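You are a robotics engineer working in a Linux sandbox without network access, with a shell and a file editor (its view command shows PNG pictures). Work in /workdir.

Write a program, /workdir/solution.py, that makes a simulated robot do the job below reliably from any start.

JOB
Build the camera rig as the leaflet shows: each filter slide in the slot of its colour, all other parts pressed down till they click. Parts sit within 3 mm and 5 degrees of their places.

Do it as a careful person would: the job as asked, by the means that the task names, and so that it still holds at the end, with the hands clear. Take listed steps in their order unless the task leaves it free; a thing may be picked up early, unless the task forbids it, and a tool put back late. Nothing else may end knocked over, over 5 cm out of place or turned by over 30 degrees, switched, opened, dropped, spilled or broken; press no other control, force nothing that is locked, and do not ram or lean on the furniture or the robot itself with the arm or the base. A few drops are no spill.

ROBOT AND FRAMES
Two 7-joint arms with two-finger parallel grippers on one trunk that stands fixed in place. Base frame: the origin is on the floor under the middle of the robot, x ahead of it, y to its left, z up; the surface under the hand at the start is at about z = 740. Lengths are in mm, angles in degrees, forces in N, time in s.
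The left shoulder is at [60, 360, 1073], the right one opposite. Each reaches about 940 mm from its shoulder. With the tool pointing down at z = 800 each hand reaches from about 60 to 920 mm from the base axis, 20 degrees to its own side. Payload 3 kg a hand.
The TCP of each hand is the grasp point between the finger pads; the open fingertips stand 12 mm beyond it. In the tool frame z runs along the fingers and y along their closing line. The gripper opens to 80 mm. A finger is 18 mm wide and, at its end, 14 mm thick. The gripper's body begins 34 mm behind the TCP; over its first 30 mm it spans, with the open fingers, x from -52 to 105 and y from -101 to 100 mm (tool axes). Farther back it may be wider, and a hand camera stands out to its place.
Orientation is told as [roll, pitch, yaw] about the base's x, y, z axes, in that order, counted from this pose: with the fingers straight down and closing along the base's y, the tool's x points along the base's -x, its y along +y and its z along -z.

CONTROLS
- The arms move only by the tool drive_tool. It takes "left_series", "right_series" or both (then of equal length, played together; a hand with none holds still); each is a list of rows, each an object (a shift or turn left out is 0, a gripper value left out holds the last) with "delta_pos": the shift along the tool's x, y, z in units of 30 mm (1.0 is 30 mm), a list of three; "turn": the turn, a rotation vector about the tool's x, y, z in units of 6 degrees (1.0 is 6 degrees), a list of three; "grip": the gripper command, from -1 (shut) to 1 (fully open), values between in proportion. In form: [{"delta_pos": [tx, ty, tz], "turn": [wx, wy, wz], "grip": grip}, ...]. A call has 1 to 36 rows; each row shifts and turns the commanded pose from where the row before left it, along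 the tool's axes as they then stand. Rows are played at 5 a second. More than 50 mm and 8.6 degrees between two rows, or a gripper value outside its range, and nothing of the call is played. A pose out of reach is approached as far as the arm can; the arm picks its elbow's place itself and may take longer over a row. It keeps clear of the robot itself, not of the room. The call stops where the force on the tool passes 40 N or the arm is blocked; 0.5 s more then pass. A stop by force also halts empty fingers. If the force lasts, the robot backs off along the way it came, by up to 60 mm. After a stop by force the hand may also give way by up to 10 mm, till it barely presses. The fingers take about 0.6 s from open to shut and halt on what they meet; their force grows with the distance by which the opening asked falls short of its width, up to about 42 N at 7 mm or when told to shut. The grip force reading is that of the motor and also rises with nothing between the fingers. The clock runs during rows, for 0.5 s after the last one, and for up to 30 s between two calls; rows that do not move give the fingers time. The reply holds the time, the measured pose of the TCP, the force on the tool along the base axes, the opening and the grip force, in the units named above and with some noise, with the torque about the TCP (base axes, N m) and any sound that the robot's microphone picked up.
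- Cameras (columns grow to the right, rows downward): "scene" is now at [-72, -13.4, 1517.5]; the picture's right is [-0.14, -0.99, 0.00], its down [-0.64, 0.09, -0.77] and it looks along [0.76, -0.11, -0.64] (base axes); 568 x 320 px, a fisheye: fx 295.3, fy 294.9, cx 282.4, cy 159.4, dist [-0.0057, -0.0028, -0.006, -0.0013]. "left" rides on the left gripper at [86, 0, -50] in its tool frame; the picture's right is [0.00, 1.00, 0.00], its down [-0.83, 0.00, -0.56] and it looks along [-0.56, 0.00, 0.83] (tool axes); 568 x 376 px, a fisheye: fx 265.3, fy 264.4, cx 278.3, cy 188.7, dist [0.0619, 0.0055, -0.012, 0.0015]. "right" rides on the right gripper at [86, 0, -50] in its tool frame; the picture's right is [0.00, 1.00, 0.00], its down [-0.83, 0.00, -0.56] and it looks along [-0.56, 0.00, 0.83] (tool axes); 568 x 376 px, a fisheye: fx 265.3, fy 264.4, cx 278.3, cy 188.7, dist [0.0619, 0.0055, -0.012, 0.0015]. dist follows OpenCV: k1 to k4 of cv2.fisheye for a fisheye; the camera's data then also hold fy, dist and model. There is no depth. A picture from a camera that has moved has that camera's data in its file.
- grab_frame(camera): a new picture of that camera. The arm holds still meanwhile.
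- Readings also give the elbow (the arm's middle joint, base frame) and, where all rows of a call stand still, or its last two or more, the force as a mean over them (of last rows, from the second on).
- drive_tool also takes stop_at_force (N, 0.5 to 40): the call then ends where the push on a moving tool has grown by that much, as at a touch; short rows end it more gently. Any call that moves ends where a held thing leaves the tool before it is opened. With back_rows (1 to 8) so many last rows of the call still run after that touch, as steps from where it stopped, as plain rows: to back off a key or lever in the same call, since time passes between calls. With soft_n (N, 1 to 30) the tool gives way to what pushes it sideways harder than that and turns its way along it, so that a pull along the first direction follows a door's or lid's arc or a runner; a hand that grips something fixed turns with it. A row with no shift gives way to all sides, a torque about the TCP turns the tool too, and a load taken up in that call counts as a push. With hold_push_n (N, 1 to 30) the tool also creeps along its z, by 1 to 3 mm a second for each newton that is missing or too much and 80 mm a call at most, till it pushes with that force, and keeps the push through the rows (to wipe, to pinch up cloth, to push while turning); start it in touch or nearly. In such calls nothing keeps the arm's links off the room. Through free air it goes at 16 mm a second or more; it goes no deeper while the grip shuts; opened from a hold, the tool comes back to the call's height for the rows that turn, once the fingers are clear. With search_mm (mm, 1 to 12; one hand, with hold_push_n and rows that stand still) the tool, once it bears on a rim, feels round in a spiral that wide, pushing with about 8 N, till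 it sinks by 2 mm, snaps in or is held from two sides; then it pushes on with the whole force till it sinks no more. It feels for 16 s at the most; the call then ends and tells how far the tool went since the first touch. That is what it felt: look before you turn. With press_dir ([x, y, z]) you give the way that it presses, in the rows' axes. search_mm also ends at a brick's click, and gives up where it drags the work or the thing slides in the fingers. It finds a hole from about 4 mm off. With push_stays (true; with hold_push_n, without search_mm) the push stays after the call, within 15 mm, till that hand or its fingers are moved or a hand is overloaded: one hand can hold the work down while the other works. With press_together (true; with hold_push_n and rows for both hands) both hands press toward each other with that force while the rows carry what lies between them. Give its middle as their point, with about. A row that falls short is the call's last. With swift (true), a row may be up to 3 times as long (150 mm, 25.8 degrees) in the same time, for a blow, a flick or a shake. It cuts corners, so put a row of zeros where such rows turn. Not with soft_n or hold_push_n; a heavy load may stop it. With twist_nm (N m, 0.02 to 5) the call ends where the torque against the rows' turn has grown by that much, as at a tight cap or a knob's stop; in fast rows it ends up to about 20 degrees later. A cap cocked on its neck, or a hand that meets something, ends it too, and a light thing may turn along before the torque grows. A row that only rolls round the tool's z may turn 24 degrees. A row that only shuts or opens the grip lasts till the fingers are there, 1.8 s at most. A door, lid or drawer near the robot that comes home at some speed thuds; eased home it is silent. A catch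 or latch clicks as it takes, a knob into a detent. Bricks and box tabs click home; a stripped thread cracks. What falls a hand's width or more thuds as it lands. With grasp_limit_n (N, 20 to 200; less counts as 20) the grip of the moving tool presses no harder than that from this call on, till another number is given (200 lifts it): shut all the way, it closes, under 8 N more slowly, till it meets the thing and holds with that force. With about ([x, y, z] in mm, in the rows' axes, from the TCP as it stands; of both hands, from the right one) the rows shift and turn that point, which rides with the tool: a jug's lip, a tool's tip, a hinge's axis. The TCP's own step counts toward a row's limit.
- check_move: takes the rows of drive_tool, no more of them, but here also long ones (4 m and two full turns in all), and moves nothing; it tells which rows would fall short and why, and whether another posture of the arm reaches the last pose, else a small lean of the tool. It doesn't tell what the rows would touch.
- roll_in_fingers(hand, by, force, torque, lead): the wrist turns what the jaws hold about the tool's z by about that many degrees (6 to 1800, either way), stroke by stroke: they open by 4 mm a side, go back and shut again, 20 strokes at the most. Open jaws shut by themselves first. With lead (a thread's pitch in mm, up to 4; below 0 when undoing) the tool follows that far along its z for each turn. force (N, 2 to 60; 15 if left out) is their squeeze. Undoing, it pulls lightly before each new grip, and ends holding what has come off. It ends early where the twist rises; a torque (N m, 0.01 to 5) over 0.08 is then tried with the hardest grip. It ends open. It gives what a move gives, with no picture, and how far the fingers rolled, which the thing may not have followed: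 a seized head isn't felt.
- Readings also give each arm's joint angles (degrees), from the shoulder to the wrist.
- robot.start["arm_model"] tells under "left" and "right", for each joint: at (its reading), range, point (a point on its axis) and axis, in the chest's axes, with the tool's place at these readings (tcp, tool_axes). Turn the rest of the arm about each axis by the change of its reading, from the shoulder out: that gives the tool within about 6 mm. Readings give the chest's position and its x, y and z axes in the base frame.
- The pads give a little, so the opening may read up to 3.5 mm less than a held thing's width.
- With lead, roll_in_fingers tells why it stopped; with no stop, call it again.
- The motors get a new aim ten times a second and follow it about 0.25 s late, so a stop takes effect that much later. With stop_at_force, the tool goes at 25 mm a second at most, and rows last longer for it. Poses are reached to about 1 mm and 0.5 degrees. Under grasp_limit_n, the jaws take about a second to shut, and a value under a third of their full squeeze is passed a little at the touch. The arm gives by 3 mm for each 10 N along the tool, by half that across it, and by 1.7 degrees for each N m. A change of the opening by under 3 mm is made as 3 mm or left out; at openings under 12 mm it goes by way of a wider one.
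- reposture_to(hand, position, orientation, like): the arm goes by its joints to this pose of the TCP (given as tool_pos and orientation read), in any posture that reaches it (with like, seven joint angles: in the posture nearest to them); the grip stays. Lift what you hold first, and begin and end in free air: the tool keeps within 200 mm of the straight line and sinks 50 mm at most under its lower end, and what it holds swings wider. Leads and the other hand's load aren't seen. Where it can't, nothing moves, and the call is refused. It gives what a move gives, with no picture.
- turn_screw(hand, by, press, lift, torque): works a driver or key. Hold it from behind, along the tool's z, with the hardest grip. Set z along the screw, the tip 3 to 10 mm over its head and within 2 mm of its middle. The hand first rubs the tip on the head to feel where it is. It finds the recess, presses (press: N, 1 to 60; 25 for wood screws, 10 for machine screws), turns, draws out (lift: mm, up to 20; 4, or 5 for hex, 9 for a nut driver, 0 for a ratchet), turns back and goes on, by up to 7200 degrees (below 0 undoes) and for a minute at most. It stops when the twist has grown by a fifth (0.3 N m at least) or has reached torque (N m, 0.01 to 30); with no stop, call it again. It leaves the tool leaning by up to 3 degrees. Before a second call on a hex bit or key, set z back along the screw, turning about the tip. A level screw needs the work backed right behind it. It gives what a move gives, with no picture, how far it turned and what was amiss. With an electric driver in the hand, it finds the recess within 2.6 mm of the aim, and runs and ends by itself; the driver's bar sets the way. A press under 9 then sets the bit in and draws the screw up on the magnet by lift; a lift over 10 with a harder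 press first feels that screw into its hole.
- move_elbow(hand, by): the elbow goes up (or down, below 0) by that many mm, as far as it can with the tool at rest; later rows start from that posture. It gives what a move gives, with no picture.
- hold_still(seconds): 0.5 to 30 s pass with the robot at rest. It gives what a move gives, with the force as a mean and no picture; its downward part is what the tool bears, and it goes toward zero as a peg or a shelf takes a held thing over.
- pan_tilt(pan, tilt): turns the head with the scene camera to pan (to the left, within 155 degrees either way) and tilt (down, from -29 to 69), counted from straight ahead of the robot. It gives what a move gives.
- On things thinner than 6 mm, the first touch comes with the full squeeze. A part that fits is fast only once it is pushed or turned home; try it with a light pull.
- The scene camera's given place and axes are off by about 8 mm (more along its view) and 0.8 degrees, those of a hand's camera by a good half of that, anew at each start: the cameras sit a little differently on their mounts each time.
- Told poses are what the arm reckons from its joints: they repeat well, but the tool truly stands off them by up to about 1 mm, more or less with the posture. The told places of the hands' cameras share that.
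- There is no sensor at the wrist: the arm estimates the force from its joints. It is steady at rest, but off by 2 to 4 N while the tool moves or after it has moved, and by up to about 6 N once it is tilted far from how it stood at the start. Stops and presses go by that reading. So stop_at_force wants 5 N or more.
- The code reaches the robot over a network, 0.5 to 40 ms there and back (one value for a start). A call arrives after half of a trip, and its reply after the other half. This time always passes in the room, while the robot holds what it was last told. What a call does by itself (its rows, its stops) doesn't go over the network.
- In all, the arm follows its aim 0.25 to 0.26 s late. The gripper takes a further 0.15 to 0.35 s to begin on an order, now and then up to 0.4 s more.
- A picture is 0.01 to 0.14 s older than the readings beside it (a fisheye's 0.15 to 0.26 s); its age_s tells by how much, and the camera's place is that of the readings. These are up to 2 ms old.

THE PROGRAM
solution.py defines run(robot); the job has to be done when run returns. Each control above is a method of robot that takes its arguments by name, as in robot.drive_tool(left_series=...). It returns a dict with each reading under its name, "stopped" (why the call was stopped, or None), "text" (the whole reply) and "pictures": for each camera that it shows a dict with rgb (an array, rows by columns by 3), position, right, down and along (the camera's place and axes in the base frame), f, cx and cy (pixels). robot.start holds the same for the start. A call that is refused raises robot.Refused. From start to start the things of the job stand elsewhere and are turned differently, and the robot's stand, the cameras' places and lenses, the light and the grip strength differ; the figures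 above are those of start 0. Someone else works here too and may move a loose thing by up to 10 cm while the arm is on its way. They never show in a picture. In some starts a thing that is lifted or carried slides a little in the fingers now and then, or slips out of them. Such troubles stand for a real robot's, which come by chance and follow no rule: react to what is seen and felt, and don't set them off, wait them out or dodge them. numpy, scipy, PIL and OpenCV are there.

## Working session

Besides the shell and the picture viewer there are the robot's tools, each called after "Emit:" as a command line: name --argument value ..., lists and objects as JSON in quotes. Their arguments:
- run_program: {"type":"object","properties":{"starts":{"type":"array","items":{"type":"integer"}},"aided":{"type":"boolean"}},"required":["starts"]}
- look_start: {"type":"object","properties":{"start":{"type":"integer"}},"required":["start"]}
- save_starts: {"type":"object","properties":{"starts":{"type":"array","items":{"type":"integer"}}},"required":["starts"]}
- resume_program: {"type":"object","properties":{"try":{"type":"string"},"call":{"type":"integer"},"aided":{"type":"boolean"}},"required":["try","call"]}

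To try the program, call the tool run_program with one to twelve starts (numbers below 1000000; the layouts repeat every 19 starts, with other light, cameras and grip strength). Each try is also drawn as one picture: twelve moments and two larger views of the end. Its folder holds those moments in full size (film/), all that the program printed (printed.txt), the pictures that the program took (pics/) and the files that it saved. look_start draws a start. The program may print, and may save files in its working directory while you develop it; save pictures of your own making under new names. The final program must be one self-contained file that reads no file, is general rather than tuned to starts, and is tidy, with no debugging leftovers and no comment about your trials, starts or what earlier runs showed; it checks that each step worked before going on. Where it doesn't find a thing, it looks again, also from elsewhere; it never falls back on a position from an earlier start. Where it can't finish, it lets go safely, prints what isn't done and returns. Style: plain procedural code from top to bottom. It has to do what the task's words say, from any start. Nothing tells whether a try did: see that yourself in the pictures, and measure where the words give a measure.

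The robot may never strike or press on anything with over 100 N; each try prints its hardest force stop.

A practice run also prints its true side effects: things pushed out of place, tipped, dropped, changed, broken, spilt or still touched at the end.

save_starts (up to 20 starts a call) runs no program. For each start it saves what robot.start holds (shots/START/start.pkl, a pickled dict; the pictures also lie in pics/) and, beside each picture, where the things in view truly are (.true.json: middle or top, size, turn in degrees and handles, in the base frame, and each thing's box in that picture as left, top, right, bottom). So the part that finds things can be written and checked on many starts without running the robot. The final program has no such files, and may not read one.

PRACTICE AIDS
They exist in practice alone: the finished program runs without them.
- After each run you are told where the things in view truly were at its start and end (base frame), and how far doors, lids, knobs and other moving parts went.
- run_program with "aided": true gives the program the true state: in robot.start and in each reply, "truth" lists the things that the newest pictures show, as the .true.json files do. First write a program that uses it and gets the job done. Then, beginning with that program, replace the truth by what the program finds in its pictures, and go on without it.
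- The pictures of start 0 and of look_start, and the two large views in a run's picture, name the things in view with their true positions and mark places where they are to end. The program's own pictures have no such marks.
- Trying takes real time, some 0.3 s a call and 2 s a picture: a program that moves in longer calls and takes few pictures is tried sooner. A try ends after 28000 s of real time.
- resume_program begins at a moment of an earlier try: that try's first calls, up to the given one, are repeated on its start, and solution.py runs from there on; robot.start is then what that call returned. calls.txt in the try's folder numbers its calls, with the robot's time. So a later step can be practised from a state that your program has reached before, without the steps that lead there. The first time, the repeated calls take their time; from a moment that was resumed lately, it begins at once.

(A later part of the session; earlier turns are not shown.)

Emit:
run_program --starts '[39,41,42,43,45,46,48,49,50,52,53,57]' --aided true

```text
start 39: the program ran to its end; ended at 962 s after 672 calls; force stops 0; side effects: none; picture: runs/022_start39/film.png
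truly, at the start (base frame, mm): camera table stand middle [576.0, -51.0, 764.0], turned 162.0 degrees; orange filter slide middle [603.0, -423.0, 794.0], turned -108.0 degrees; blue filter slide middle [618.0, -378.0, 794.0], turned -108.0 degrees; box camera middle [591.0, 220.0, 768.0], turned 153.0 degrees; block battery middle [817.0, 343.0, 758.0], turned 33.0 degrees; matte box middle [592.0, -238.0, 767.0], turned -107.0 degrees; carrying handle middle [704.0, 103.0, 756.0], turned 9.0 degrees; field monitor middle [742.0, -414.0, 751.0], turned -109.0 degrees; slotted holder middle [611.0, -401.0, 750.0], turned -108.0 degrees
truly, at the end (base frame, mm): camera table stand middle [576.0, -51.0, 764.0], turned 162.0 degrees; orange filter slide middle [478.0, -18.0, 836.0], turned -18.0 degrees; blue filter slide middle [461.0, -12.0, 836.0], turned -18.0 degrees; box camera middle [562.0, -46.0, 821.0], turned 162.0 degrees; block battery middle [673.0, -82.0, 810.0], turned -18.0 degrees; matte box middle [461.0, -13.0, 820.0], turned 162.0 degrees; carrying handle middle [595.0, -57.0, 879.0], turned 162.0 degrees; field monitor middle [568.0, -48.0, 934.0], turned 163.0 degrees; slotted holder middle [611.0, -401.0, 750.0], turned -108.0 degrees
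the camera is not where it was; trying again
the camera has shifted in the fingers; trying again
off camera True [-9.1 -0.5 42.6  1. ]
off battery True [-102.4    0.6   35.4    1. ]
off matte box True [112.2  -0.1  35.1   1. ]
the blue slide has left the fingers; trying again
off blue slide True [123.   -0.6  46.7   1. ]
off orange slide True [104.1  -0.6  46.9   1. ]
the handle has left the fingers; trying again
the handle has left the fingers; trying again
off handle True [-14.8   0.2 114.8   1. ]
off monitor True [  7.8  -0.1 158.9   1. ]
The rig is built.
clock 961.7 calls 672 cpu 187.436446216

start 41: the program ran to its end; ended at 1001 s after 724 calls; force stops 0; side effects: none; picture: runs/022_start41/film.png
truly, at the start (base frame, mm): camera table stand middle [606.0, 27.0, 764.0], turned 42.0 degrees; orange filter slide middle [592.0, -422.0, 794.0], turned -59.0 degrees; blue filter slide middle [568.0, -381.0, 794.0], turned -59.0 degrees; box camera middle [523.0, 316.0, 768.0], turned 54.0 degrees; block battery middle [687.0, 386.0, 758.0], turned 48.0 degrees; matte box middle [475.0, -269.0, 767.0], turned -78.0 degrees; carrying handle middle [675.0, 233.0, 756.0], turned -154.0 degrees; field monitor middle [652.0, -178.0, 751.0], turned 5.0 degrees; slotted holder middle [580.0, -401.0, 750.0], turned -59.0 degrees
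truly, at the end (base frame, mm): camera table stand middle [606.0, 27.0, 764.0], turned 42.0 degrees; orange filter slide middle [682.0, 95.0, 836.0], turned 42.0 degrees; blue filter slide middle [696.0, 108.0, 836.0], turned -138.0 degrees; box camera middle [617.0, 37.0, 821.0], turned 41.0 degrees; block battery middle [529.0, -41.0, 810.0], turned -138.0 degrees; matte box middle [695.0, 108.0, 820.0], turned 42.0 degrees; carrying handle middle [591.0, 14.0, 879.0], turned 42.0 degrees; field monitor middle [612.0, 33.0, 934.0], turned 41.0 degrees; slotted holder middle [580.0, -401.0, 750.0], turned -59.0 degrees
off camera True [-10.3   0.5  43.5   1. ]
off battery True [-103.7    0.7   36.     1. ]
off matte box True [112.1  -0.2  34.9   1. ]
off blue slide True [122.1  -0.5  47.3   1. ]
off orange slide True [102.   -0.2  48.5   1. ]
off handle True [-14.8   0.5 114.3   1. ]
off monitor True [  8.4   0.5 158.2   1. ]
The rig is built.
clock 1001.3 calls 724 cpu 185.641838219

start 42: the program ran to its end; ended at 955 s after 667 calls; force stops 0; side effects: none; picture: runs/022_start42/film.png
truly, at the start (base frame, mm): camera table stand middle [616.0, -196.0, 764.0], turned -171.0 degrees; orange filter slide middle [623.0, -547.0, 794.0], turned -77.0 degrees; blue filter slide middle [612.0, -501.0, 794.0], turned -77.0 degrees; box camera middle [630.0, 153.0, 768.0], turned -155.0 degrees; block battery middle [781.0, 312.0, 758.0], turned -42.0 degrees; matte box middle [557.0, -365.0, 767.0], turned -135.0 degrees; carrying handle middle [638.0, -18.0, 756.0], turned 43.0 degrees; field monitor middle [882.0, -314.0, 751.0], turned -100.0 degrees; slotted holder middle [618.0, -524.0, 750.0], turned -77.0 degrees
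truly, at the end (base frame, mm): camera table stand middle [616.0, -196.0, 764.0], turned -171.0 degrees; orange filter slide middle [515.0, -211.0, 836.0], turned 9.0 degrees; blue filter slide middle [496.0, -214.0, 836.0], turned 9.0 degrees; box camera middle [601.0, -198.0, 821.0], turned -171.0 degrees; block battery middle [717.0, -180.0, 810.0], turned 8.0 degrees; matte box middle [496.0, -214.0, 820.0], turned -171.0 degrees; carrying handle middle [635.0, -192.0, 879.0], turned -171.0 degrees; field monitor middle [608.0, -197.0, 934.0], turned -171.0 degrees; slotted holder middle [617.0, -524.0, 750.0], turned -77.0 degrees
the camera has shifted in the fingers; trying again
off camera True [-9.7 -0.3 43.4  1. ]
the battery has left the fingers; trying again
off battery True [-103.4   -0.3   35.1    1. ]
off matte box True [111.6   0.4  35.1   1. ]
off blue slide True [122.8  -0.3  47.5   1. ]
off orange slide True [104.1  -0.3  47.4   1. ]
off handle True [-13.5   0.2 115.2   1. ]
off monitor True [  8.    0.7 158.5   1. ]
The rig is built.
clock 955.2 calls 667 cpu 177.277604125

start 43: the program ran to its end; ended at 1644 s after 1126 calls; force stops 0; side effects: none; picture: runs/022_start43/film.png
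truly, at the start (base frame, mm): camera table stand middle [545.0, -57.0, 764.0], turned 174.0 degrees; orange filter slide middle [613.0, -518.0, 794.0], turned -100.0 degrees; blue filter slide middle [621.0, -471.0, 794.0], turned -100.0 degrees; box camera middle [625.0, 269.0, 768.0], turned -162.0 degrees; block battery middle [588.0, 142.0, 758.0], turned 41.0 degrees; matte box middle [461.0, -341.0, 784.0], turned -72.0 degrees; carrying handle middle [719.0, 138.0, 756.0], turned -17.0 degrees; field monitor middle [730.0, -292.0, 751.0], turned -135.0 degrees; slotted holder middle [617.0, -494.0, 750.0], turned -100.0 degrees
truly, at the end (base frame, mm): camera table stand middle [545.0, -57.0, 764.0], turned 174.0 degrees; orange filter slide middle [443.0, -45.0, 836.0], turned -6.0 degrees; blue filter slide middle [424.0, -44.0, 836.0], turned -6.0 degrees; box camera middle [530.0, -55.0, 821.0], turned 174.0 degrees; block battery middle [647.0, -68.0, 811.0], turned 174.0 degrees; matte box middle [425.0, -44.0, 820.0], turned 174.0 degrees; carrying handle middle [565.0, -59.0, 879.0], turned 174.0 degrees; field monitor middle [537.0, -56.0, 934.0], turned 174.0 degrees; slotted holder middle [617.0, -494.0, 750.0], turned -100.0 degrees
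the camera has left the fingers; trying again
the camera has left the fingers; trying again
the camera has left the fingers; trying again
off camera True [-10.2   0.6  43.1   1. ]
off battery True [-102.7    0.2   35.8    1. ]
off matte box True [112.4  -0.1  35.2   1. ]
off blue slide True [124.1   0.4  48.2   1. ]
off orange slide True [103.8  -0.6  47.    1. ]
the left hand missed the handle; trying again
the left hand missed the handle; trying again
the handle has left the fingers; trying again
the handle is not where it was; trying again
the handle is not where it was; trying again
the handle is not where it was; trying again
the handle is not where it was; trying again
the handle is not where it was; trying again
the handle is not where it was; trying again
the handle has left the fingers; trying again
the handle is not where it was; trying again
the handle has left the fingers; trying again
the handle has left the fingers; trying again
the handle has left the fingers; trying again
off handle True [-14.5   0.  114.6   1. ]
off monitor True [  7.6  -2.4 157.7   1. ]
The rig is built.
clock 1643.5 calls 1126 cpu 284.472544243

start 45: the program ran to its end; ended at 912 s after 644 calls; force stops 0; side effects: none; picture: runs/022_start45/film.png
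truly, at the start (base frame, mm): camera table stand middle [531.0, -11.0, 764.0], turned 127.0 degrees; orange filter slide middle [677.0, -411.0, 794.0], turned -85.0 degrees; blue filter slide middle [673.0, -363.0, 794.0], turned -85.0 degrees; box camera middle [560.0, 289.0, 768.0], turned -135.0 degrees; block battery middle [761.0, 212.0, 758.0], turned 171.0 degrees; matte box middle [653.0, -241.0, 767.0], turned -104.0 degrees; carrying handle middle [759.0, 60.0, 756.0], turned -104.0 degrees; field monitor middle [783.0, -188.0, 751.0], turned 147.0 degrees; slotted holder middle [675.0, -387.0, 750.0], turned -85.0 degrees; leaflet middle [961.0, 53.0, 873.0], turned -92.0 degrees
truly, at the end (base frame, mm): camera table stand middle [531.0, -11.0, 764.0], turned 127.0 degrees; orange filter slide middle [469.0, 71.0, 836.0], turned -53.0 degrees; blue filter slide middle [457.0, 86.0, 836.0], turned -53.0 degrees; box camera middle [522.0, 1.0, 821.0], turned 128.0 degrees; block battery middle [592.0, -92.0, 810.0], turned 127.0 degrees; matte box middle [458.0, 85.0, 820.0], turned 127.0 degrees; carrying handle middle [543.0, -27.0, 879.0], turned 127.0 degrees; field monitor middle [526.0, -4.0, 934.0], turned 127.0 degrees
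off camera True [-10.5  -0.1  43.5   1. ]
off battery True [-102.2    0.1   35.3    1. ]
the matte box is not where it was; trying again
the matte box has left the fingers; trying again
off matte box True [112.3  -0.2  34.9   1. ]
off blue slide True [123.    0.5  47.4   1. ]
off orange slide True [103.6   0.1  47.7   1. ]
off handle True [-15.2   0.5 114.4   1. ]
off monitor True [  8.3  -0.  158.    1. ]
The rig is built.
clock 911.9 calls 644 cpu 180.142580857

start 46: the program ran to its end; ended at 1027 s after 700 calls; force stops 0; side effects: none; picture: runs/022_start46/film.png
truly, at the start (base frame, mm): camera table stand middle [632.0, -10.0, 764.0], turned -91.0 degrees; orange filter slide middle [540.0, -532.0, 794.0], turned -65.0 degrees; blue filter slide middle [520.0, -488.0, 794.0], turned -65.0 degrees; box camera middle [489.0, 312.0, 768.0], turned -15.0 degrees; block battery middle [458.0, 2.0, 758.0], turned -17.0 degrees; matte box middle [569.0, -315.0, 767.0], turned 45.0 degrees; carrying handle middle [758.0, -83.0, 756.0], turned 48.0 degrees; field monitor middle [812.0, -416.0, 751.0], turned 67.0 degrees; slotted holder middle [530.0, -510.0, 750.0], turned -65.0 degrees; leaflet middle [924.0, -100.0, 873.0], turned -90.0 degrees
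truly, at the end (base frame, mm): camera table stand middle [632.0, -10.0, 764.0], turned -91.0 degrees; orange filter slide middle [630.0, -112.0, 836.0], turned -91.0 degrees; blue filter slide middle [629.0, -131.0, 836.0], turned -90.0 degrees; box camera middle [631.0, -25.0, 821.0], turned -91.0 degrees; block battery middle [634.0, 92.0, 810.0], turned 88.0 degrees; matte box middle [629.0, -130.0, 820.0], turned -91.0 degrees; carrying handle middle [632.0, 10.0, 879.0], turned -91.0 degrees; field monitor middle [631.0, -18.0, 934.0], turned -91.0 degrees; slotted holder middle [530.0, -510.0, 750.0], turned -65.0 degrees
off camera True [-10.1  -0.1  43.5   1. ]
the battery is not where it was; trying again
the battery has left the fingers; trying again
off battery True [-101.2    0.    35.7    1. ]
off matte box True [112.    0.6  34.6   1. ]
off blue slide True [119.3   0.2  47.9   1. ]
off orange slide True [102.1   0.4  46.9   1. ]
the right hand missed the handle; trying again
the right hand missed the handle; trying again
the right arm finds no free way; trying again
off handle True [-14.8   0.5 114.3   1. ]
off monitor True [  8.4   1.5 157.9   1. ]
The rig is built.
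clock 1026.7 calls 700 cpu 201.962674033

start 48: the program ran to its end; ended at 941 s after 664 calls; force stops 0; side effects: none; picture: runs/022_start48/film.png
truly, at the start (base frame, mm): camera table stand middle [523.0, -61.0, 764.0], turned 159.0 degrees; orange filter slide middle [612.0, -598.0, 794.0], turned -98.0 degrees; blue filter slide middle [618.0, -550.0, 794.0], turned -98.0 degrees; box camera middle [722.0, 177.0, 768.0], turned 3.0 degrees; block battery middle [827.0, 65.0, 758.0], turned -2.0 degrees; matte box middle [397.0, -421.0, 767.0], turned -90.0 degrees; carrying handle middle [811.0, 293.0, 756.0], turned 115.0 degrees; field monitor middle [570.0, -283.0, 751.0], turned 39.0 degrees; leaflet middle [820.0, -215.0, 873.0], turned -92.0 degrees; slotted holder middle [615.0, -574.0, 750.0], turned -98.0 degrees
truly, at the end (base frame, mm): camera table stand middle [523.0, -61.0, 764.0], turned 159.0 degrees; orange filter slide middle [427.0, -23.0, 836.0], turned -21.0 degrees; blue filter slide middle [409.0, -17.0, 836.0], turned -21.0 degrees; box camera middle [509.0, -55.0, 821.0], turned 159.0 degrees; block battery middle [618.0, -98.0, 810.0], turned 159.0 degrees; matte box middle [410.0, -17.0, 820.0], turned 159.0 degrees; carrying handle middle [541.0, -68.0, 879.0], turned 159.0 degrees; field monitor middle [515.0, -58.0, 934.0], turned 160.0 degrees; slotted holder middle [615.0, -574.0, 750.0], turned -98.0 degrees
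the camera has left the fingers; trying again
the camera has left the fingers; trying again
off camera True [-9.7 -0.6 43.3  1. ]
off battery True [-102.7   -0.4   35.6    1. ]
off matte box True [112.1  -0.2  34.8   1. ]
off blue slide True [122.6   0.5  47.    1. ]
off orange slide True [104.4  -1.1  46.6   1. ]
off handle True [-14.8   0.4 114.4   1. ]
off monitor True [  7.8   0.2 158.6   1. ]
The rig is built.
clock 941.1 calls 664 cpu 179.094522298

start 49: the program ran to its end; ended at 790 s after 563 calls; force stops 1, the hardest at 40 N; side effects: none; picture: runs/022_start49/film.png
truly, at the start (base frame, mm): camera table stand middle [643.0, -8.0, 764.0], turned -39.0 degrees; orange filter slide middle [745.0, -396.0, 794.0], turned -88.0 degrees; blue filter slide middle [743.0, -348.0, 794.0], turned -88.0 degrees; box camera middle [530.0, 373.0, 768.0], turned 165.0 degrees; block battery middle [431.0, 98.0, 758.0], turned 131.0 degrees; matte box middle [456.0, -266.0, 767.0], turned -56.0 degrees; carrying handle middle [682.0, 268.0, 756.0], turned 45.0 degrees; field monitor middle [516.0, -518.0, 751.0], turned -100.0 degrees; slotted holder middle [744.0, -372.0, 750.0], turned -88.0 degrees
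truly, at the end (base frame, mm): camera table stand middle [643.0, -8.0, 764.0], turned -39.0 degrees; orange filter slide middle [722.0, -72.0, 836.0], turned -39.0 degrees; blue filter slide middle [737.0, -84.0, 836.0], turned -39.0 degrees; box camera middle [654.0, -17.0, 821.0], turned -39.0 degrees; block battery middle [563.0, 56.0, 810.0], turned 141.0 degrees; matte box middle [736.0, -84.0, 820.0], turned -39.0 degrees; carrying handle middle [627.0, 5.0, 879.0], turned -38.0 degrees; field monitor middle [649.0, -13.0, 934.0], turned -38.0 degrees
off camera True [-9.9 -0.1 43.1  1. ]
off battery True [-102.1    0.1   35.4    1. ]
off matte box True [112.    0.1  35.    1. ]
off blue slide True [119.9   0.1  46.9   1. ]
off orange slide True [102.    0.1  47.3   1. ]
off handle True [-13.9   0.1 115.3   1. ]
off monitor True [  8.5   0.4 158.3   1. ]
The rig is built.
clock 789.5 calls 563 cpu 140.166988725

start 50: the program ran to its end; ended at 897 s after 633 calls; force stops 0; side effects: none; picture: runs/022_start50/film.png
truly, at the start (base frame, mm): camera table stand middle [529.0, -85.0, 764.0], turned -45.0 degrees; orange filter slide middle [560.0, -439.0, 794.0], turned -78.0 degrees; blue filter slide middle [550.0, -392.0, 794.0], turned -78.0 degrees; box camera middle [604.0, 155.0, 768.0], turned 91.0 degrees; block battery middle [834.0, 295.0, 758.0], turned 66.0 degrees; matte box middle [574.0, -293.0, 784.0], turned -109.0 degrees; carrying handle middle [462.0, 257.0, 756.0], turned -96.0 degrees; field monitor middle [692.0, -433.0, 751.0], turned -3.0 degrees; slotted holder middle [555.0, -415.0, 750.0], turned -78.0 degrees; leaflet middle [843.0, 5.0, 873.0], turned -90.0 degrees
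truly, at the end (base frame, mm): camera table stand middle [529.0, -86.0, 764.0], turned -45.0 degrees; orange filter slide middle [602.0, -157.0, 836.0], turned -45.0 degrees; blue filter slide middle [616.0, -171.0, 836.0], turned -45.0 degrees; box camera middle [540.0, -96.0, 821.0], turned -45.0 degrees; block battery middle [456.0, -13.0, 810.0], turned 135.0 degrees; matte box middle [615.0, -170.0, 820.0], turned -44.0 degrees; carrying handle middle [515.0, -71.0, 879.0], turned -44.0 degrees; field monitor middle [535.0, -91.0, 934.0], turned -44.0 degrees; slotted holder middle [555.0, -415.0, 750.0], turned -78.0 degrees
off camera True [-10.   -0.5  43.2   1. ]
off battery True [-101.2    0.    35.7    1. ]
off matte box True [111.9  -0.4  35.    1. ]
off blue slide True [119.8  -0.2  48.    1. ]
off orange slide True [102.    0.2  47.3   1. ]
the handle has left the fingers; trying again
off handle True [-15.3   0.1 114.    1. ]
off monitor True [  9.2   1.9 158.1   1. ]
The rig is built.
clock 897.4 calls 633 cpu 170.82557694

start 52: the program ran to its end; ended at 938 s after 655 calls; force stops 0; side effects: none; picture: runs/022_start52/film.png
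truly, at the start (base frame, mm): camera table stand middle [594.0, 128.0, 764.0], turned -170.0 degrees; orange filter slide middle [578.0, -434.0, 794.0], turned -118.0 degrees; blue filter slide middle [600.0, -391.0, 794.0], turned -118.0 degrees; box camera middle [670.0, 464.0, 768.0], turned 74.0 degrees; block battery middle [828.0, 393.0, 758.0], turned -24.0 degrees; matte box middle [597.0, -115.0, 767.0], turned -126.0 degrees; carrying handle middle [494.0, 336.0, 756.0], turned -100.0 degrees; field monitor middle [763.0, -98.0, 751.0], turned -23.0 degrees
truly, at the end (base frame, mm): camera table stand middle [594.0, 128.0, 764.0], turned -170.0 degrees; orange filter slide middle [492.0, 111.0, 836.0], turned 10.0 degrees; blue filter slide middle [474.0, 108.0, 836.0], turned 10.0 degrees; box camera middle [579.0, 126.0, 821.0], turned -171.0 degrees; block battery middle [694.0, 145.0, 810.0], turned -170.0 degrees; matte box middle [475.0, 108.0, 820.0], turned -170.0 degrees; carrying handle middle [614.0, 132.0, 879.0], turned -170.0 degrees; field monitor middle [586.0, 127.0, 934.0], turned -171.0 degrees; slotted holder middle [589.0, -412.0, 750.0], turned -118.0 degrees
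off camera True [-9.5  0.3 43.2  1. ]
the battery is not where it was; trying again
off battery True [-102.7   -0.1   35.1    1. ]
off matte box True [112.    0.4  34.9   1. ]
off blue slide True [122.9  -0.1  47.6   1. ]
off orange slide True [104.   -0.9  47.2   1. ]
off handle True [-15.1  -0.2 114.2   1. ]
off monitor True [  8.3   0.1 158.4   1. ]
The rig is built.
clock 938.2 calls 655 cpu 171.670735765

start 53: the program ran to its end; ended at 854 s after 611 calls; force stops 0; side effects: none; picture: runs/022_start53/film.png
truly, at the start (base frame, mm): camera table stand middle [521.0, -174.0, 764.0], turned 40.0 degrees; orange filter slide middle [639.0, -505.0, 794.0], turned -73.0 degrees; blue filter slide middle [626.0, -459.0, 794.0], turned -73.0 degrees; box camera middle [555.0, 147.0, 768.0], turned -11.0 degrees; block battery middle [699.0, 258.0, 758.0], turned 37.0 degrees; matte box middle [736.0, -305.0, 767.0], turned 1.0 degrees; carrying handle middle [738.0, 102.0, 756.0], turned -73.0 degrees; field monitor middle [734.0, -94.0, 751.0], turned 141.0 degrees; slotted holder middle [633.0, -482.0, 750.0], turned -73.0 degrees
truly, at the end (base frame, mm): camera table stand middle [521.0, -174.0, 764.0], turned 40.0 degrees; orange filter slide middle [599.0, -109.0, 836.0], turned 40.0 degrees; blue filter slide middle [614.0, -96.0, 836.0], turned 40.0 degrees; box camera middle [532.0, -165.0, 821.0], turned 40.0 degrees; block battery middle [442.0, -239.0, 810.0], turned -140.0 degrees; matte box middle [613.0, -97.0, 820.0], turned 40.0 degrees; carrying handle middle [505.0, -187.0, 879.0], turned 40.0 degrees; field monitor middle [527.0, -169.0, 934.0], turned 40.0 degrees; slotted holder middle [633.0,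 -482.0, 750.0], turned -73.0 degrees
the monitor has left the fingers; trying again
the camera has left the fingers; trying again
off camera True [-10.   -0.3  43.5   1. ]
off battery True [-102.1    0.3   35.1    1. ]
off matte box True [112.   -0.4  34.9   1. ]
off blue slide True [122.8   0.2  47.8   1. ]
off orange slide True [102.1   0.4  47.3   1. ]
off handle True [-15.1  -0.3 114.4   1. ]
off monitor True [  7.8  -0.5 158.5   1. ]
The rig is built.
clock 854.1 calls 611 cpu 156.945099445

start 57: the program ran to its end; ended at 1852 s after 1392 calls; force stops 0; side effects: none; picture: runs/022_start57/film.png
truly, at the start (base frame, mm): camera table stand middle [554.0, 2.0, 764.0], turned 3.0 degrees; orange filter slide middle [615.0, -493.0, 794.0], turned -83.0 degrees; blue filter slide middle [610.0, -445.0, 794.0], turned -83.0 degrees; box camera middle [470.0, 250.0, 768.0], turned 168.0 degrees; block battery middle [689.0, 312.0, 758.0], turned -146.0 degrees; matte box middle [828.0, -399.0, 767.0], turned 79.0 degrees; carrying handle middle [781.0, -116.0, 756.0], turned 106.0 degrees; field monitor middle [679.0, -268.0, 751.0], turned 161.0 degrees; slotted holder middle [613.0, -469.0, 750.0], turned -83.0 degrees
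truly, at the end (base frame, mm): camera table stand middle [554.0, 2.0, 764.0], turned 3.0 degrees; orange filter slide middle [657.0, 8.0, 836.0], turned 3.0 degrees; blue filter slide middle [676.0, 8.0, 836.0], turned 3.0 degrees; box camera middle [569.0, 3.0, 821.0], turned 3.0 degrees; block battery middle [452.0, -2.0, 810.0], turned 3.0 degrees; matte box middle [675.0, 8.0, 820.0], turned 3.0 degrees; carrying handle middle [534.0, 1.0, 879.0], turned 3.0 degrees; field monitor middle [562.0, 3.0, 934.0], turned 3.0 degrees; slotted holder middle [613.0, -469.0, 750.0], turned -83.0 degrees
off camera True [-9.3  0.4 41.4  1. ]
the battery cannot be made out in the fingers; trying again
the battery did not go home; trying again
the battery did not go home; trying again
the battery did not go home; trying again
the battery is not where it was; trying again
the battery is not where it was; trying again
the battery is not where it was; trying again
the battery has left the fingers; trying again
the battery is not where it was; trying again
off battery True [-101.8    1.6   35.9    1. ]
off matte box True [113.2  -0.8  35.    1. ]
off blue slide True [120.6  -0.2  47.    1. ]
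off orange slide True [102.7   0.2  46.7   1. ]
off handle True [-15.3   0.4 114.2   1. ]
off monitor True [  8.1   1.5 158.5   1. ]
The rig is built.
clock 1852.2 calls 1392 cpu 270.392637662
```

```bash
cd /workdir; f(){ grep "MOVED\|>>\|LOST\|trying\|route\|find \|press " runs/022_start$1/log.txt | cut -c1-190; }; f 57 | sed -n '10,135p'
```

```text
   #58 t77 >> locate camera
   #69 find camera True 1.54/1.54/1.34 1 places [469.9 250.6 768.7] err [-0.1  0.6  0.7] tilt 90
   route camera 25 cost 11.5 right [43. 17. 36.] o80 c4.2 -> left [ 0.  0. 58.] o78 c1.2 tilt 15
   #69 t122 >> pick_up camera
   route camera 1 cost 7.3 right [44. 17. 35.] o80 c0.0 -> left [ 0.  0. 58.] o78 c1.3 tilt 15
   #83 t148 >> hand_over camera
   route camera 1 cost 1.6 left [ 0.  0. 58.] o78 c0.0 -> left [ 0.  0. 58.] o78 c1.6 tilt 14
   #105 t185 >> set_in camera
   press camera True height -0.5
   #138 t226 >> locate battery
   #148 find battery True 1.69/1.69/1.62 1 places [688.6 311.7 758.3] err [-0.4 -0.3  0.3] tilt 90
   route battery 44 cost 6.3 left [-5.  0. 56.] o74 c3.0 -> left [-5.  0. 56.] o74 c3.2 tilt 60
   #148 t242 >> pick_up battery
   route battery 1 cost 3.3 left [-5.  0. 56.] o74 c0.0 -> left [-5.  0. 56.] o74 c3.3 tilt 60
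   #160 t257 >> set_in battery
   press battery False height 6.7
   press battery False height 3.3
   press battery False height 4.0
   press battery False height -5.6
the battery cannot be made out in the fingers; trying again
   #256 t374 >> put_down battery
   route battery 118 cost 2.1 left [ 0.  0. 56.] o74 c1.0 -> left [ 0.  0. 56.] o74 c1.0 tilt 0
   #287 t418 >> locate battery
   #297 find battery True 1.48/1.48/1.45 1 places [550.2 269.3 774.5] err [ 0.2 -0.7 -0.5] tilt 0
   route battery 59 cost 7.7 left [ 0. 12. 14.] o58 c1.1 -> right [ 0.  0. 56.] o74 c1.0 tilt 0
   #297 t430 >> pick_up battery
   route battery 1 cost 6.7 left [ 0. 11. 15.] o58 c0.0 -> right [ 0.  0. 56.] o74 c1.0 tilt 0
   #308 t446 >> hand_over battery
   route battery 1 cost 1.2 right [-0. -0. 56.] o74 c0.0 -> right [-0. -0. 56.] o74 c1.2 tilt 0
   #329 t476 >> set_in battery
   press battery False height 14.5
   press battery False height 14.1
   press battery False height 4.3
   press battery False height 14.3
   press battery False height 14.0
   press battery False height 14.0
   press battery False height 13.3
   press battery False height 14.1
   press battery False height 13.0
   press battery False height 16.0
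the battery did not go home; trying again
   route battery 1 cost 0.7 right [ 1. -0. 55.] o74 c0.0 -> right [ 1. -0. 55.] o74 c0.7 tilt 5
   #463 t626 >> set_in battery
   press battery False height 14.3
   press battery False height 14.0
   press battery False height 14.0
   press battery False height 14.1
   press battery False height 13.9
   press battery False height 14.1
   press battery False height 4.2
   press battery False height 14.8
   press battery False height 4.3
   press battery False height 15.2
the battery did not go home; trying again
   route battery 1 cost 0.7 right [-0. -0. 54.] o74 c0.0 -> right [-0. -0. 54.] o74 c0.7 tilt 8
   #611 t790 >> set_in battery
   press battery False height 4.2
   press battery False height 13.8
   press battery False height 4.4
   press battery False height 14.7
   press battery False height 4.1
   press battery False height 12.8
   press battery False height 4.6
   press battery False height 14.7
   press battery False height 3.6
   press battery False height 14.6
the battery did not go home; trying again
   #793 t992 >> put_down battery
   route battery 142 cost 2.5 right [ 0.  0. 56.] o74 c1.6 -> right [ 0.  0. 56.] o74 c0.9 tilt 15
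   #811 t1023 >> locate battery
   #820 find battery True 1.42/1.28/0.97 1 places [ 479.5 -239.1  774. ] err [ 1.5 -0.1 -1. ] tilt 180
   route battery 70 cost 7.9 right [  0. -12.  14.] o58 c1.2 -> left [ 5.  0. 56.] o74 c1.1 tilt 15
   #820 t1035 >> pick_up battery
   #824 MOVED block battery [478.0, -239.0, 775.0] -60.0 180 -> [417.0, -276.0, 775.0] -60.0 180
the battery is not where it was; trying again
   #825 t1044 >> locate battery
   #835 find battery False 1.11/0.93/0.92 1 places  
   #835 find battery True 1.76/1.66/1.16 2 places [ 418.3 -276.2  774.3] err [ 1.3 -0.2 -0.7] tilt 180
   #844 find battery True 1.44/1.44/1.43 1 places [ 418.5 -276.4  773.6] err [ 1.5 -0.4 -1.4] tilt 180
   route battery 68 cost 8.2 right [  0. -12.  14.] o58 c1.6 -> left [ 0.  0. 56.] o74 c1.1 tilt 15
   #844 t1070 >> pick_up battery
   route battery 1 cost 6.8 right [ -0. -12.  15.] o58 c0.0 -> left [-5.  0. 56.] o74 c1.3 tilt 15
   #855 t1087 >> hand_over battery
the battery is not where it was; trying again
   route battery 1 cost 6.8 right [ -0. -12.  15.] o58 c0.0 -> left [ 0.  0. 56.] o74 c1.3 tilt 15
   #866 t1104 >> hand_over battery
the battery is not where it was; trying again
   route battery 1 cost 6.8 right [ -0. -12.  15.] o58 c0.0 -> left [ 0.  0. 56.] o74 c1.3 tilt 15
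   #880 t1123 >> hand_over battery
   #884 t1131 LOST in reposture_to [array([ 429.8,  468.5, 1119.7]), array([595. , 108.6, 971.3])] ['heard: thud']
the battery has left the fingers; trying again
   #884 t1131 >> locate battery
   #894 find battery False 0.03 1 places  
   #894 find battery True 1.67/1.66/1.66 2 places [710.  109.1 765.8] err [ 0.   0.1 -0.2] tilt 90
   #902 find battery True 1.48/1.48/1.48 1 places [710.1 108.9 766.3] err [ 0.1 -0.1  0.3] tilt 90
   route battery 24 cost 14.5 left [ 0. 12. 56.] o58 c1.9 -> right [ 0. 12. 14.] o58 c7.0 tilt 165
   #902 t1160 >> pick_up battery
   route battery 1 cost 12.8 left [-0. 11. 56.] o58 c0.0 -> right [ 0. 12. 14.] o58 c7.2 tilt 165
   #914 t1187 >> hand_over battery
   route battery 1 cost 6.6 right [ 0. 12. 14.] o58 c0.0 -> left [ 0.  0. 56.] o74 c1.1 tilt 15
   #936 t1225 >> hand_over battery
the battery is not where it was; trying again
   route battery 1 cost 6.7 right [ 0. 12. 14.] o58 c0.0 -> left [ 0.  0. 56.] o74 c1.2 tilt 15
   #946 t1238 >> hand_over battery
   route battery 1 cost 1.3 left [ 0.  0. 55.] o74 c0.0 -> left [ 0.  0. 55.] o74 c1.3 tilt 15
   #969 t1271 >> set_in battery
   press battery False height 11.3
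   press battery True height 0.3
   #1016 t1325 >> locate matte box
   #1028 find matte box True 1.39/1.39/1.23 1 places [ 828.9 -399.6  767.8] err [ 0.9 -0.6  0.8] tilt 90
   route matte box 49 cost 11.8 right [35. 30. 88.] o25 c2.4 -> left [  9. -14.  88.] o77 c3.4 tilt 15
   #1028 t1344 >> pick_up matte box
   route matte box 1 cost 9.5 right [35. 29. 87.] o25 c0.0 -> left [  9. -14.  88.] o77 c3.4 tilt 15
   #1039 t1360 >> hand_over matte box
   route matte box 1 cost 3.6 left [  9. -13.  88.] o77 c0.0 -> left [  9. -13.  88.] o77 c3.6 tilt 14
   #1061 t1401 >> set_in matte box
   press matte box True height -0.3
   #1096 t1454 >> locate blue slide
   #1107 find blue slide True 1.51/1.51 1 places [ 610.6 -446.3  793.9] err [ 0.6 -1.3 -0.1] tilt 0
   route blue slide 16 cost 5.0 right [ 0.  0. 94.] o49 c2.2 -> right [ 0.  0. 94.] o49 c2.9 tilt 0
   #1107 t1473 >> pick_up blue slide
   route blue slide 1 cost 2.8 right [ 0.  0. 94.] o49 c0.0 -> right [ 0.  0. 94.] o49 c2.8 tilt 0
   #1118 t1488 >> set_in blue slide
   press blue slide True height 0.3
   #1163 t1540 >> locate orange slide
   #1177 find orange slide True 1.64/1.64 1 places [ 616.1 -494.   794.3] err [ 1.1 -1.   0.3] tilt 0
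```

```bash
cd /workdir && grep -n -B8 -A6 "passed 40\|force on the tool pass\|stopped in row.*40\|blocked" runs/022_start49/log.txt | cut -c1-260 | head -50
```

```text
281-   #470 t663 right drive_tool {}  pos [617.5  13.  890.5] F [-1.6 -0.6 10.2] T [-20.  22. -11.] w 21.6 g 45 | 
282-   #471 t664 right drive_tool {}  pos [617.6  13.1 890.4] F [-2.  -1.  12.2] T [-21.  24. -12.] w 21.6 g 45 | 
283-   #472 t665 right drive_tool {}  pos [617.6  13.1 890.4] F [-2.8 -2.3 16.2] T [-20.  29. -14.] w 21.6 g 45 | 
284-   #473 t666 right drive_tool {}  pos [617.7  13.  890.3] F [-2.3 -1.1 19.5] T [-17.  32. -17.] w 21.6 g 45 | 
285-   #474 t668 right drive_tool {}  pos [617.6  13.2 890.3] F [-4.5 -3.  22.6] T [-27.   3. -19.] w 21.6 g 45 | 
286-   #475 t669 right drive_tool {}  pos [617.6  13.2 890.3] F [-3.8 -2.  25.7] T [-27.   5. -22.] w 21.6 g 45 | 
287-   #476 t670 right drive_tool {}  pos [617.7  13.2 890.3] F [-3.2 -0.8 29. ] T [-26.  11. -23.] w 21.6 g 45 | 
288-   #477 t671 right drive_tool {}  pos [617.7  13.2 890.3] F [-1.5 -1.3 32.5] T [-28.  11. -19.] w 21.6 g 44 | 
289:   #478 t672 right drive_tool {}  pos [617.2  12.2 885.2] F [-4.8  0.6  1.5] T [  0. -17.  -3.] w 21.6 g 45 | heard: snap stops so far: 1, the hardest at 40 N stopped in row 2 (right hand): the force on the tool passed its limit at 40 N (the readings are f
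290-   press handle True height -2.5
291-   #479 t673 right drive_tool {} grip pos [618.1  12.2 885.8] F [-2.   1.1  1.8] T [  1. -28. -20.] w 43.7 g 0 | stops so far: 1, the hardest at 40 N
292-   #482 track r stand 0.65/0.65 W368 d [ 0.3 -0.  -0.2] [-0.  0. -0.] err [-1.1  0.5  1.3] tilt 0
293-   #482 track r handle 0.46/0.48 W132 d [0.1 0.5 2.7] [-0.4 -0.3  0.2] err [-0.7 -0.1  0.7] tilt 0
294-   calib stand err [-1.1  0.5  1.3] tilt 0 handle err [-0.8 -0.   1.3] tilt 0 [0. 0. 0. 0. 0. 0.] [ 0.  0. -0.  0. -0. -0.]
295-off handle True [-13.9   0.1 115.3   1. ]
```

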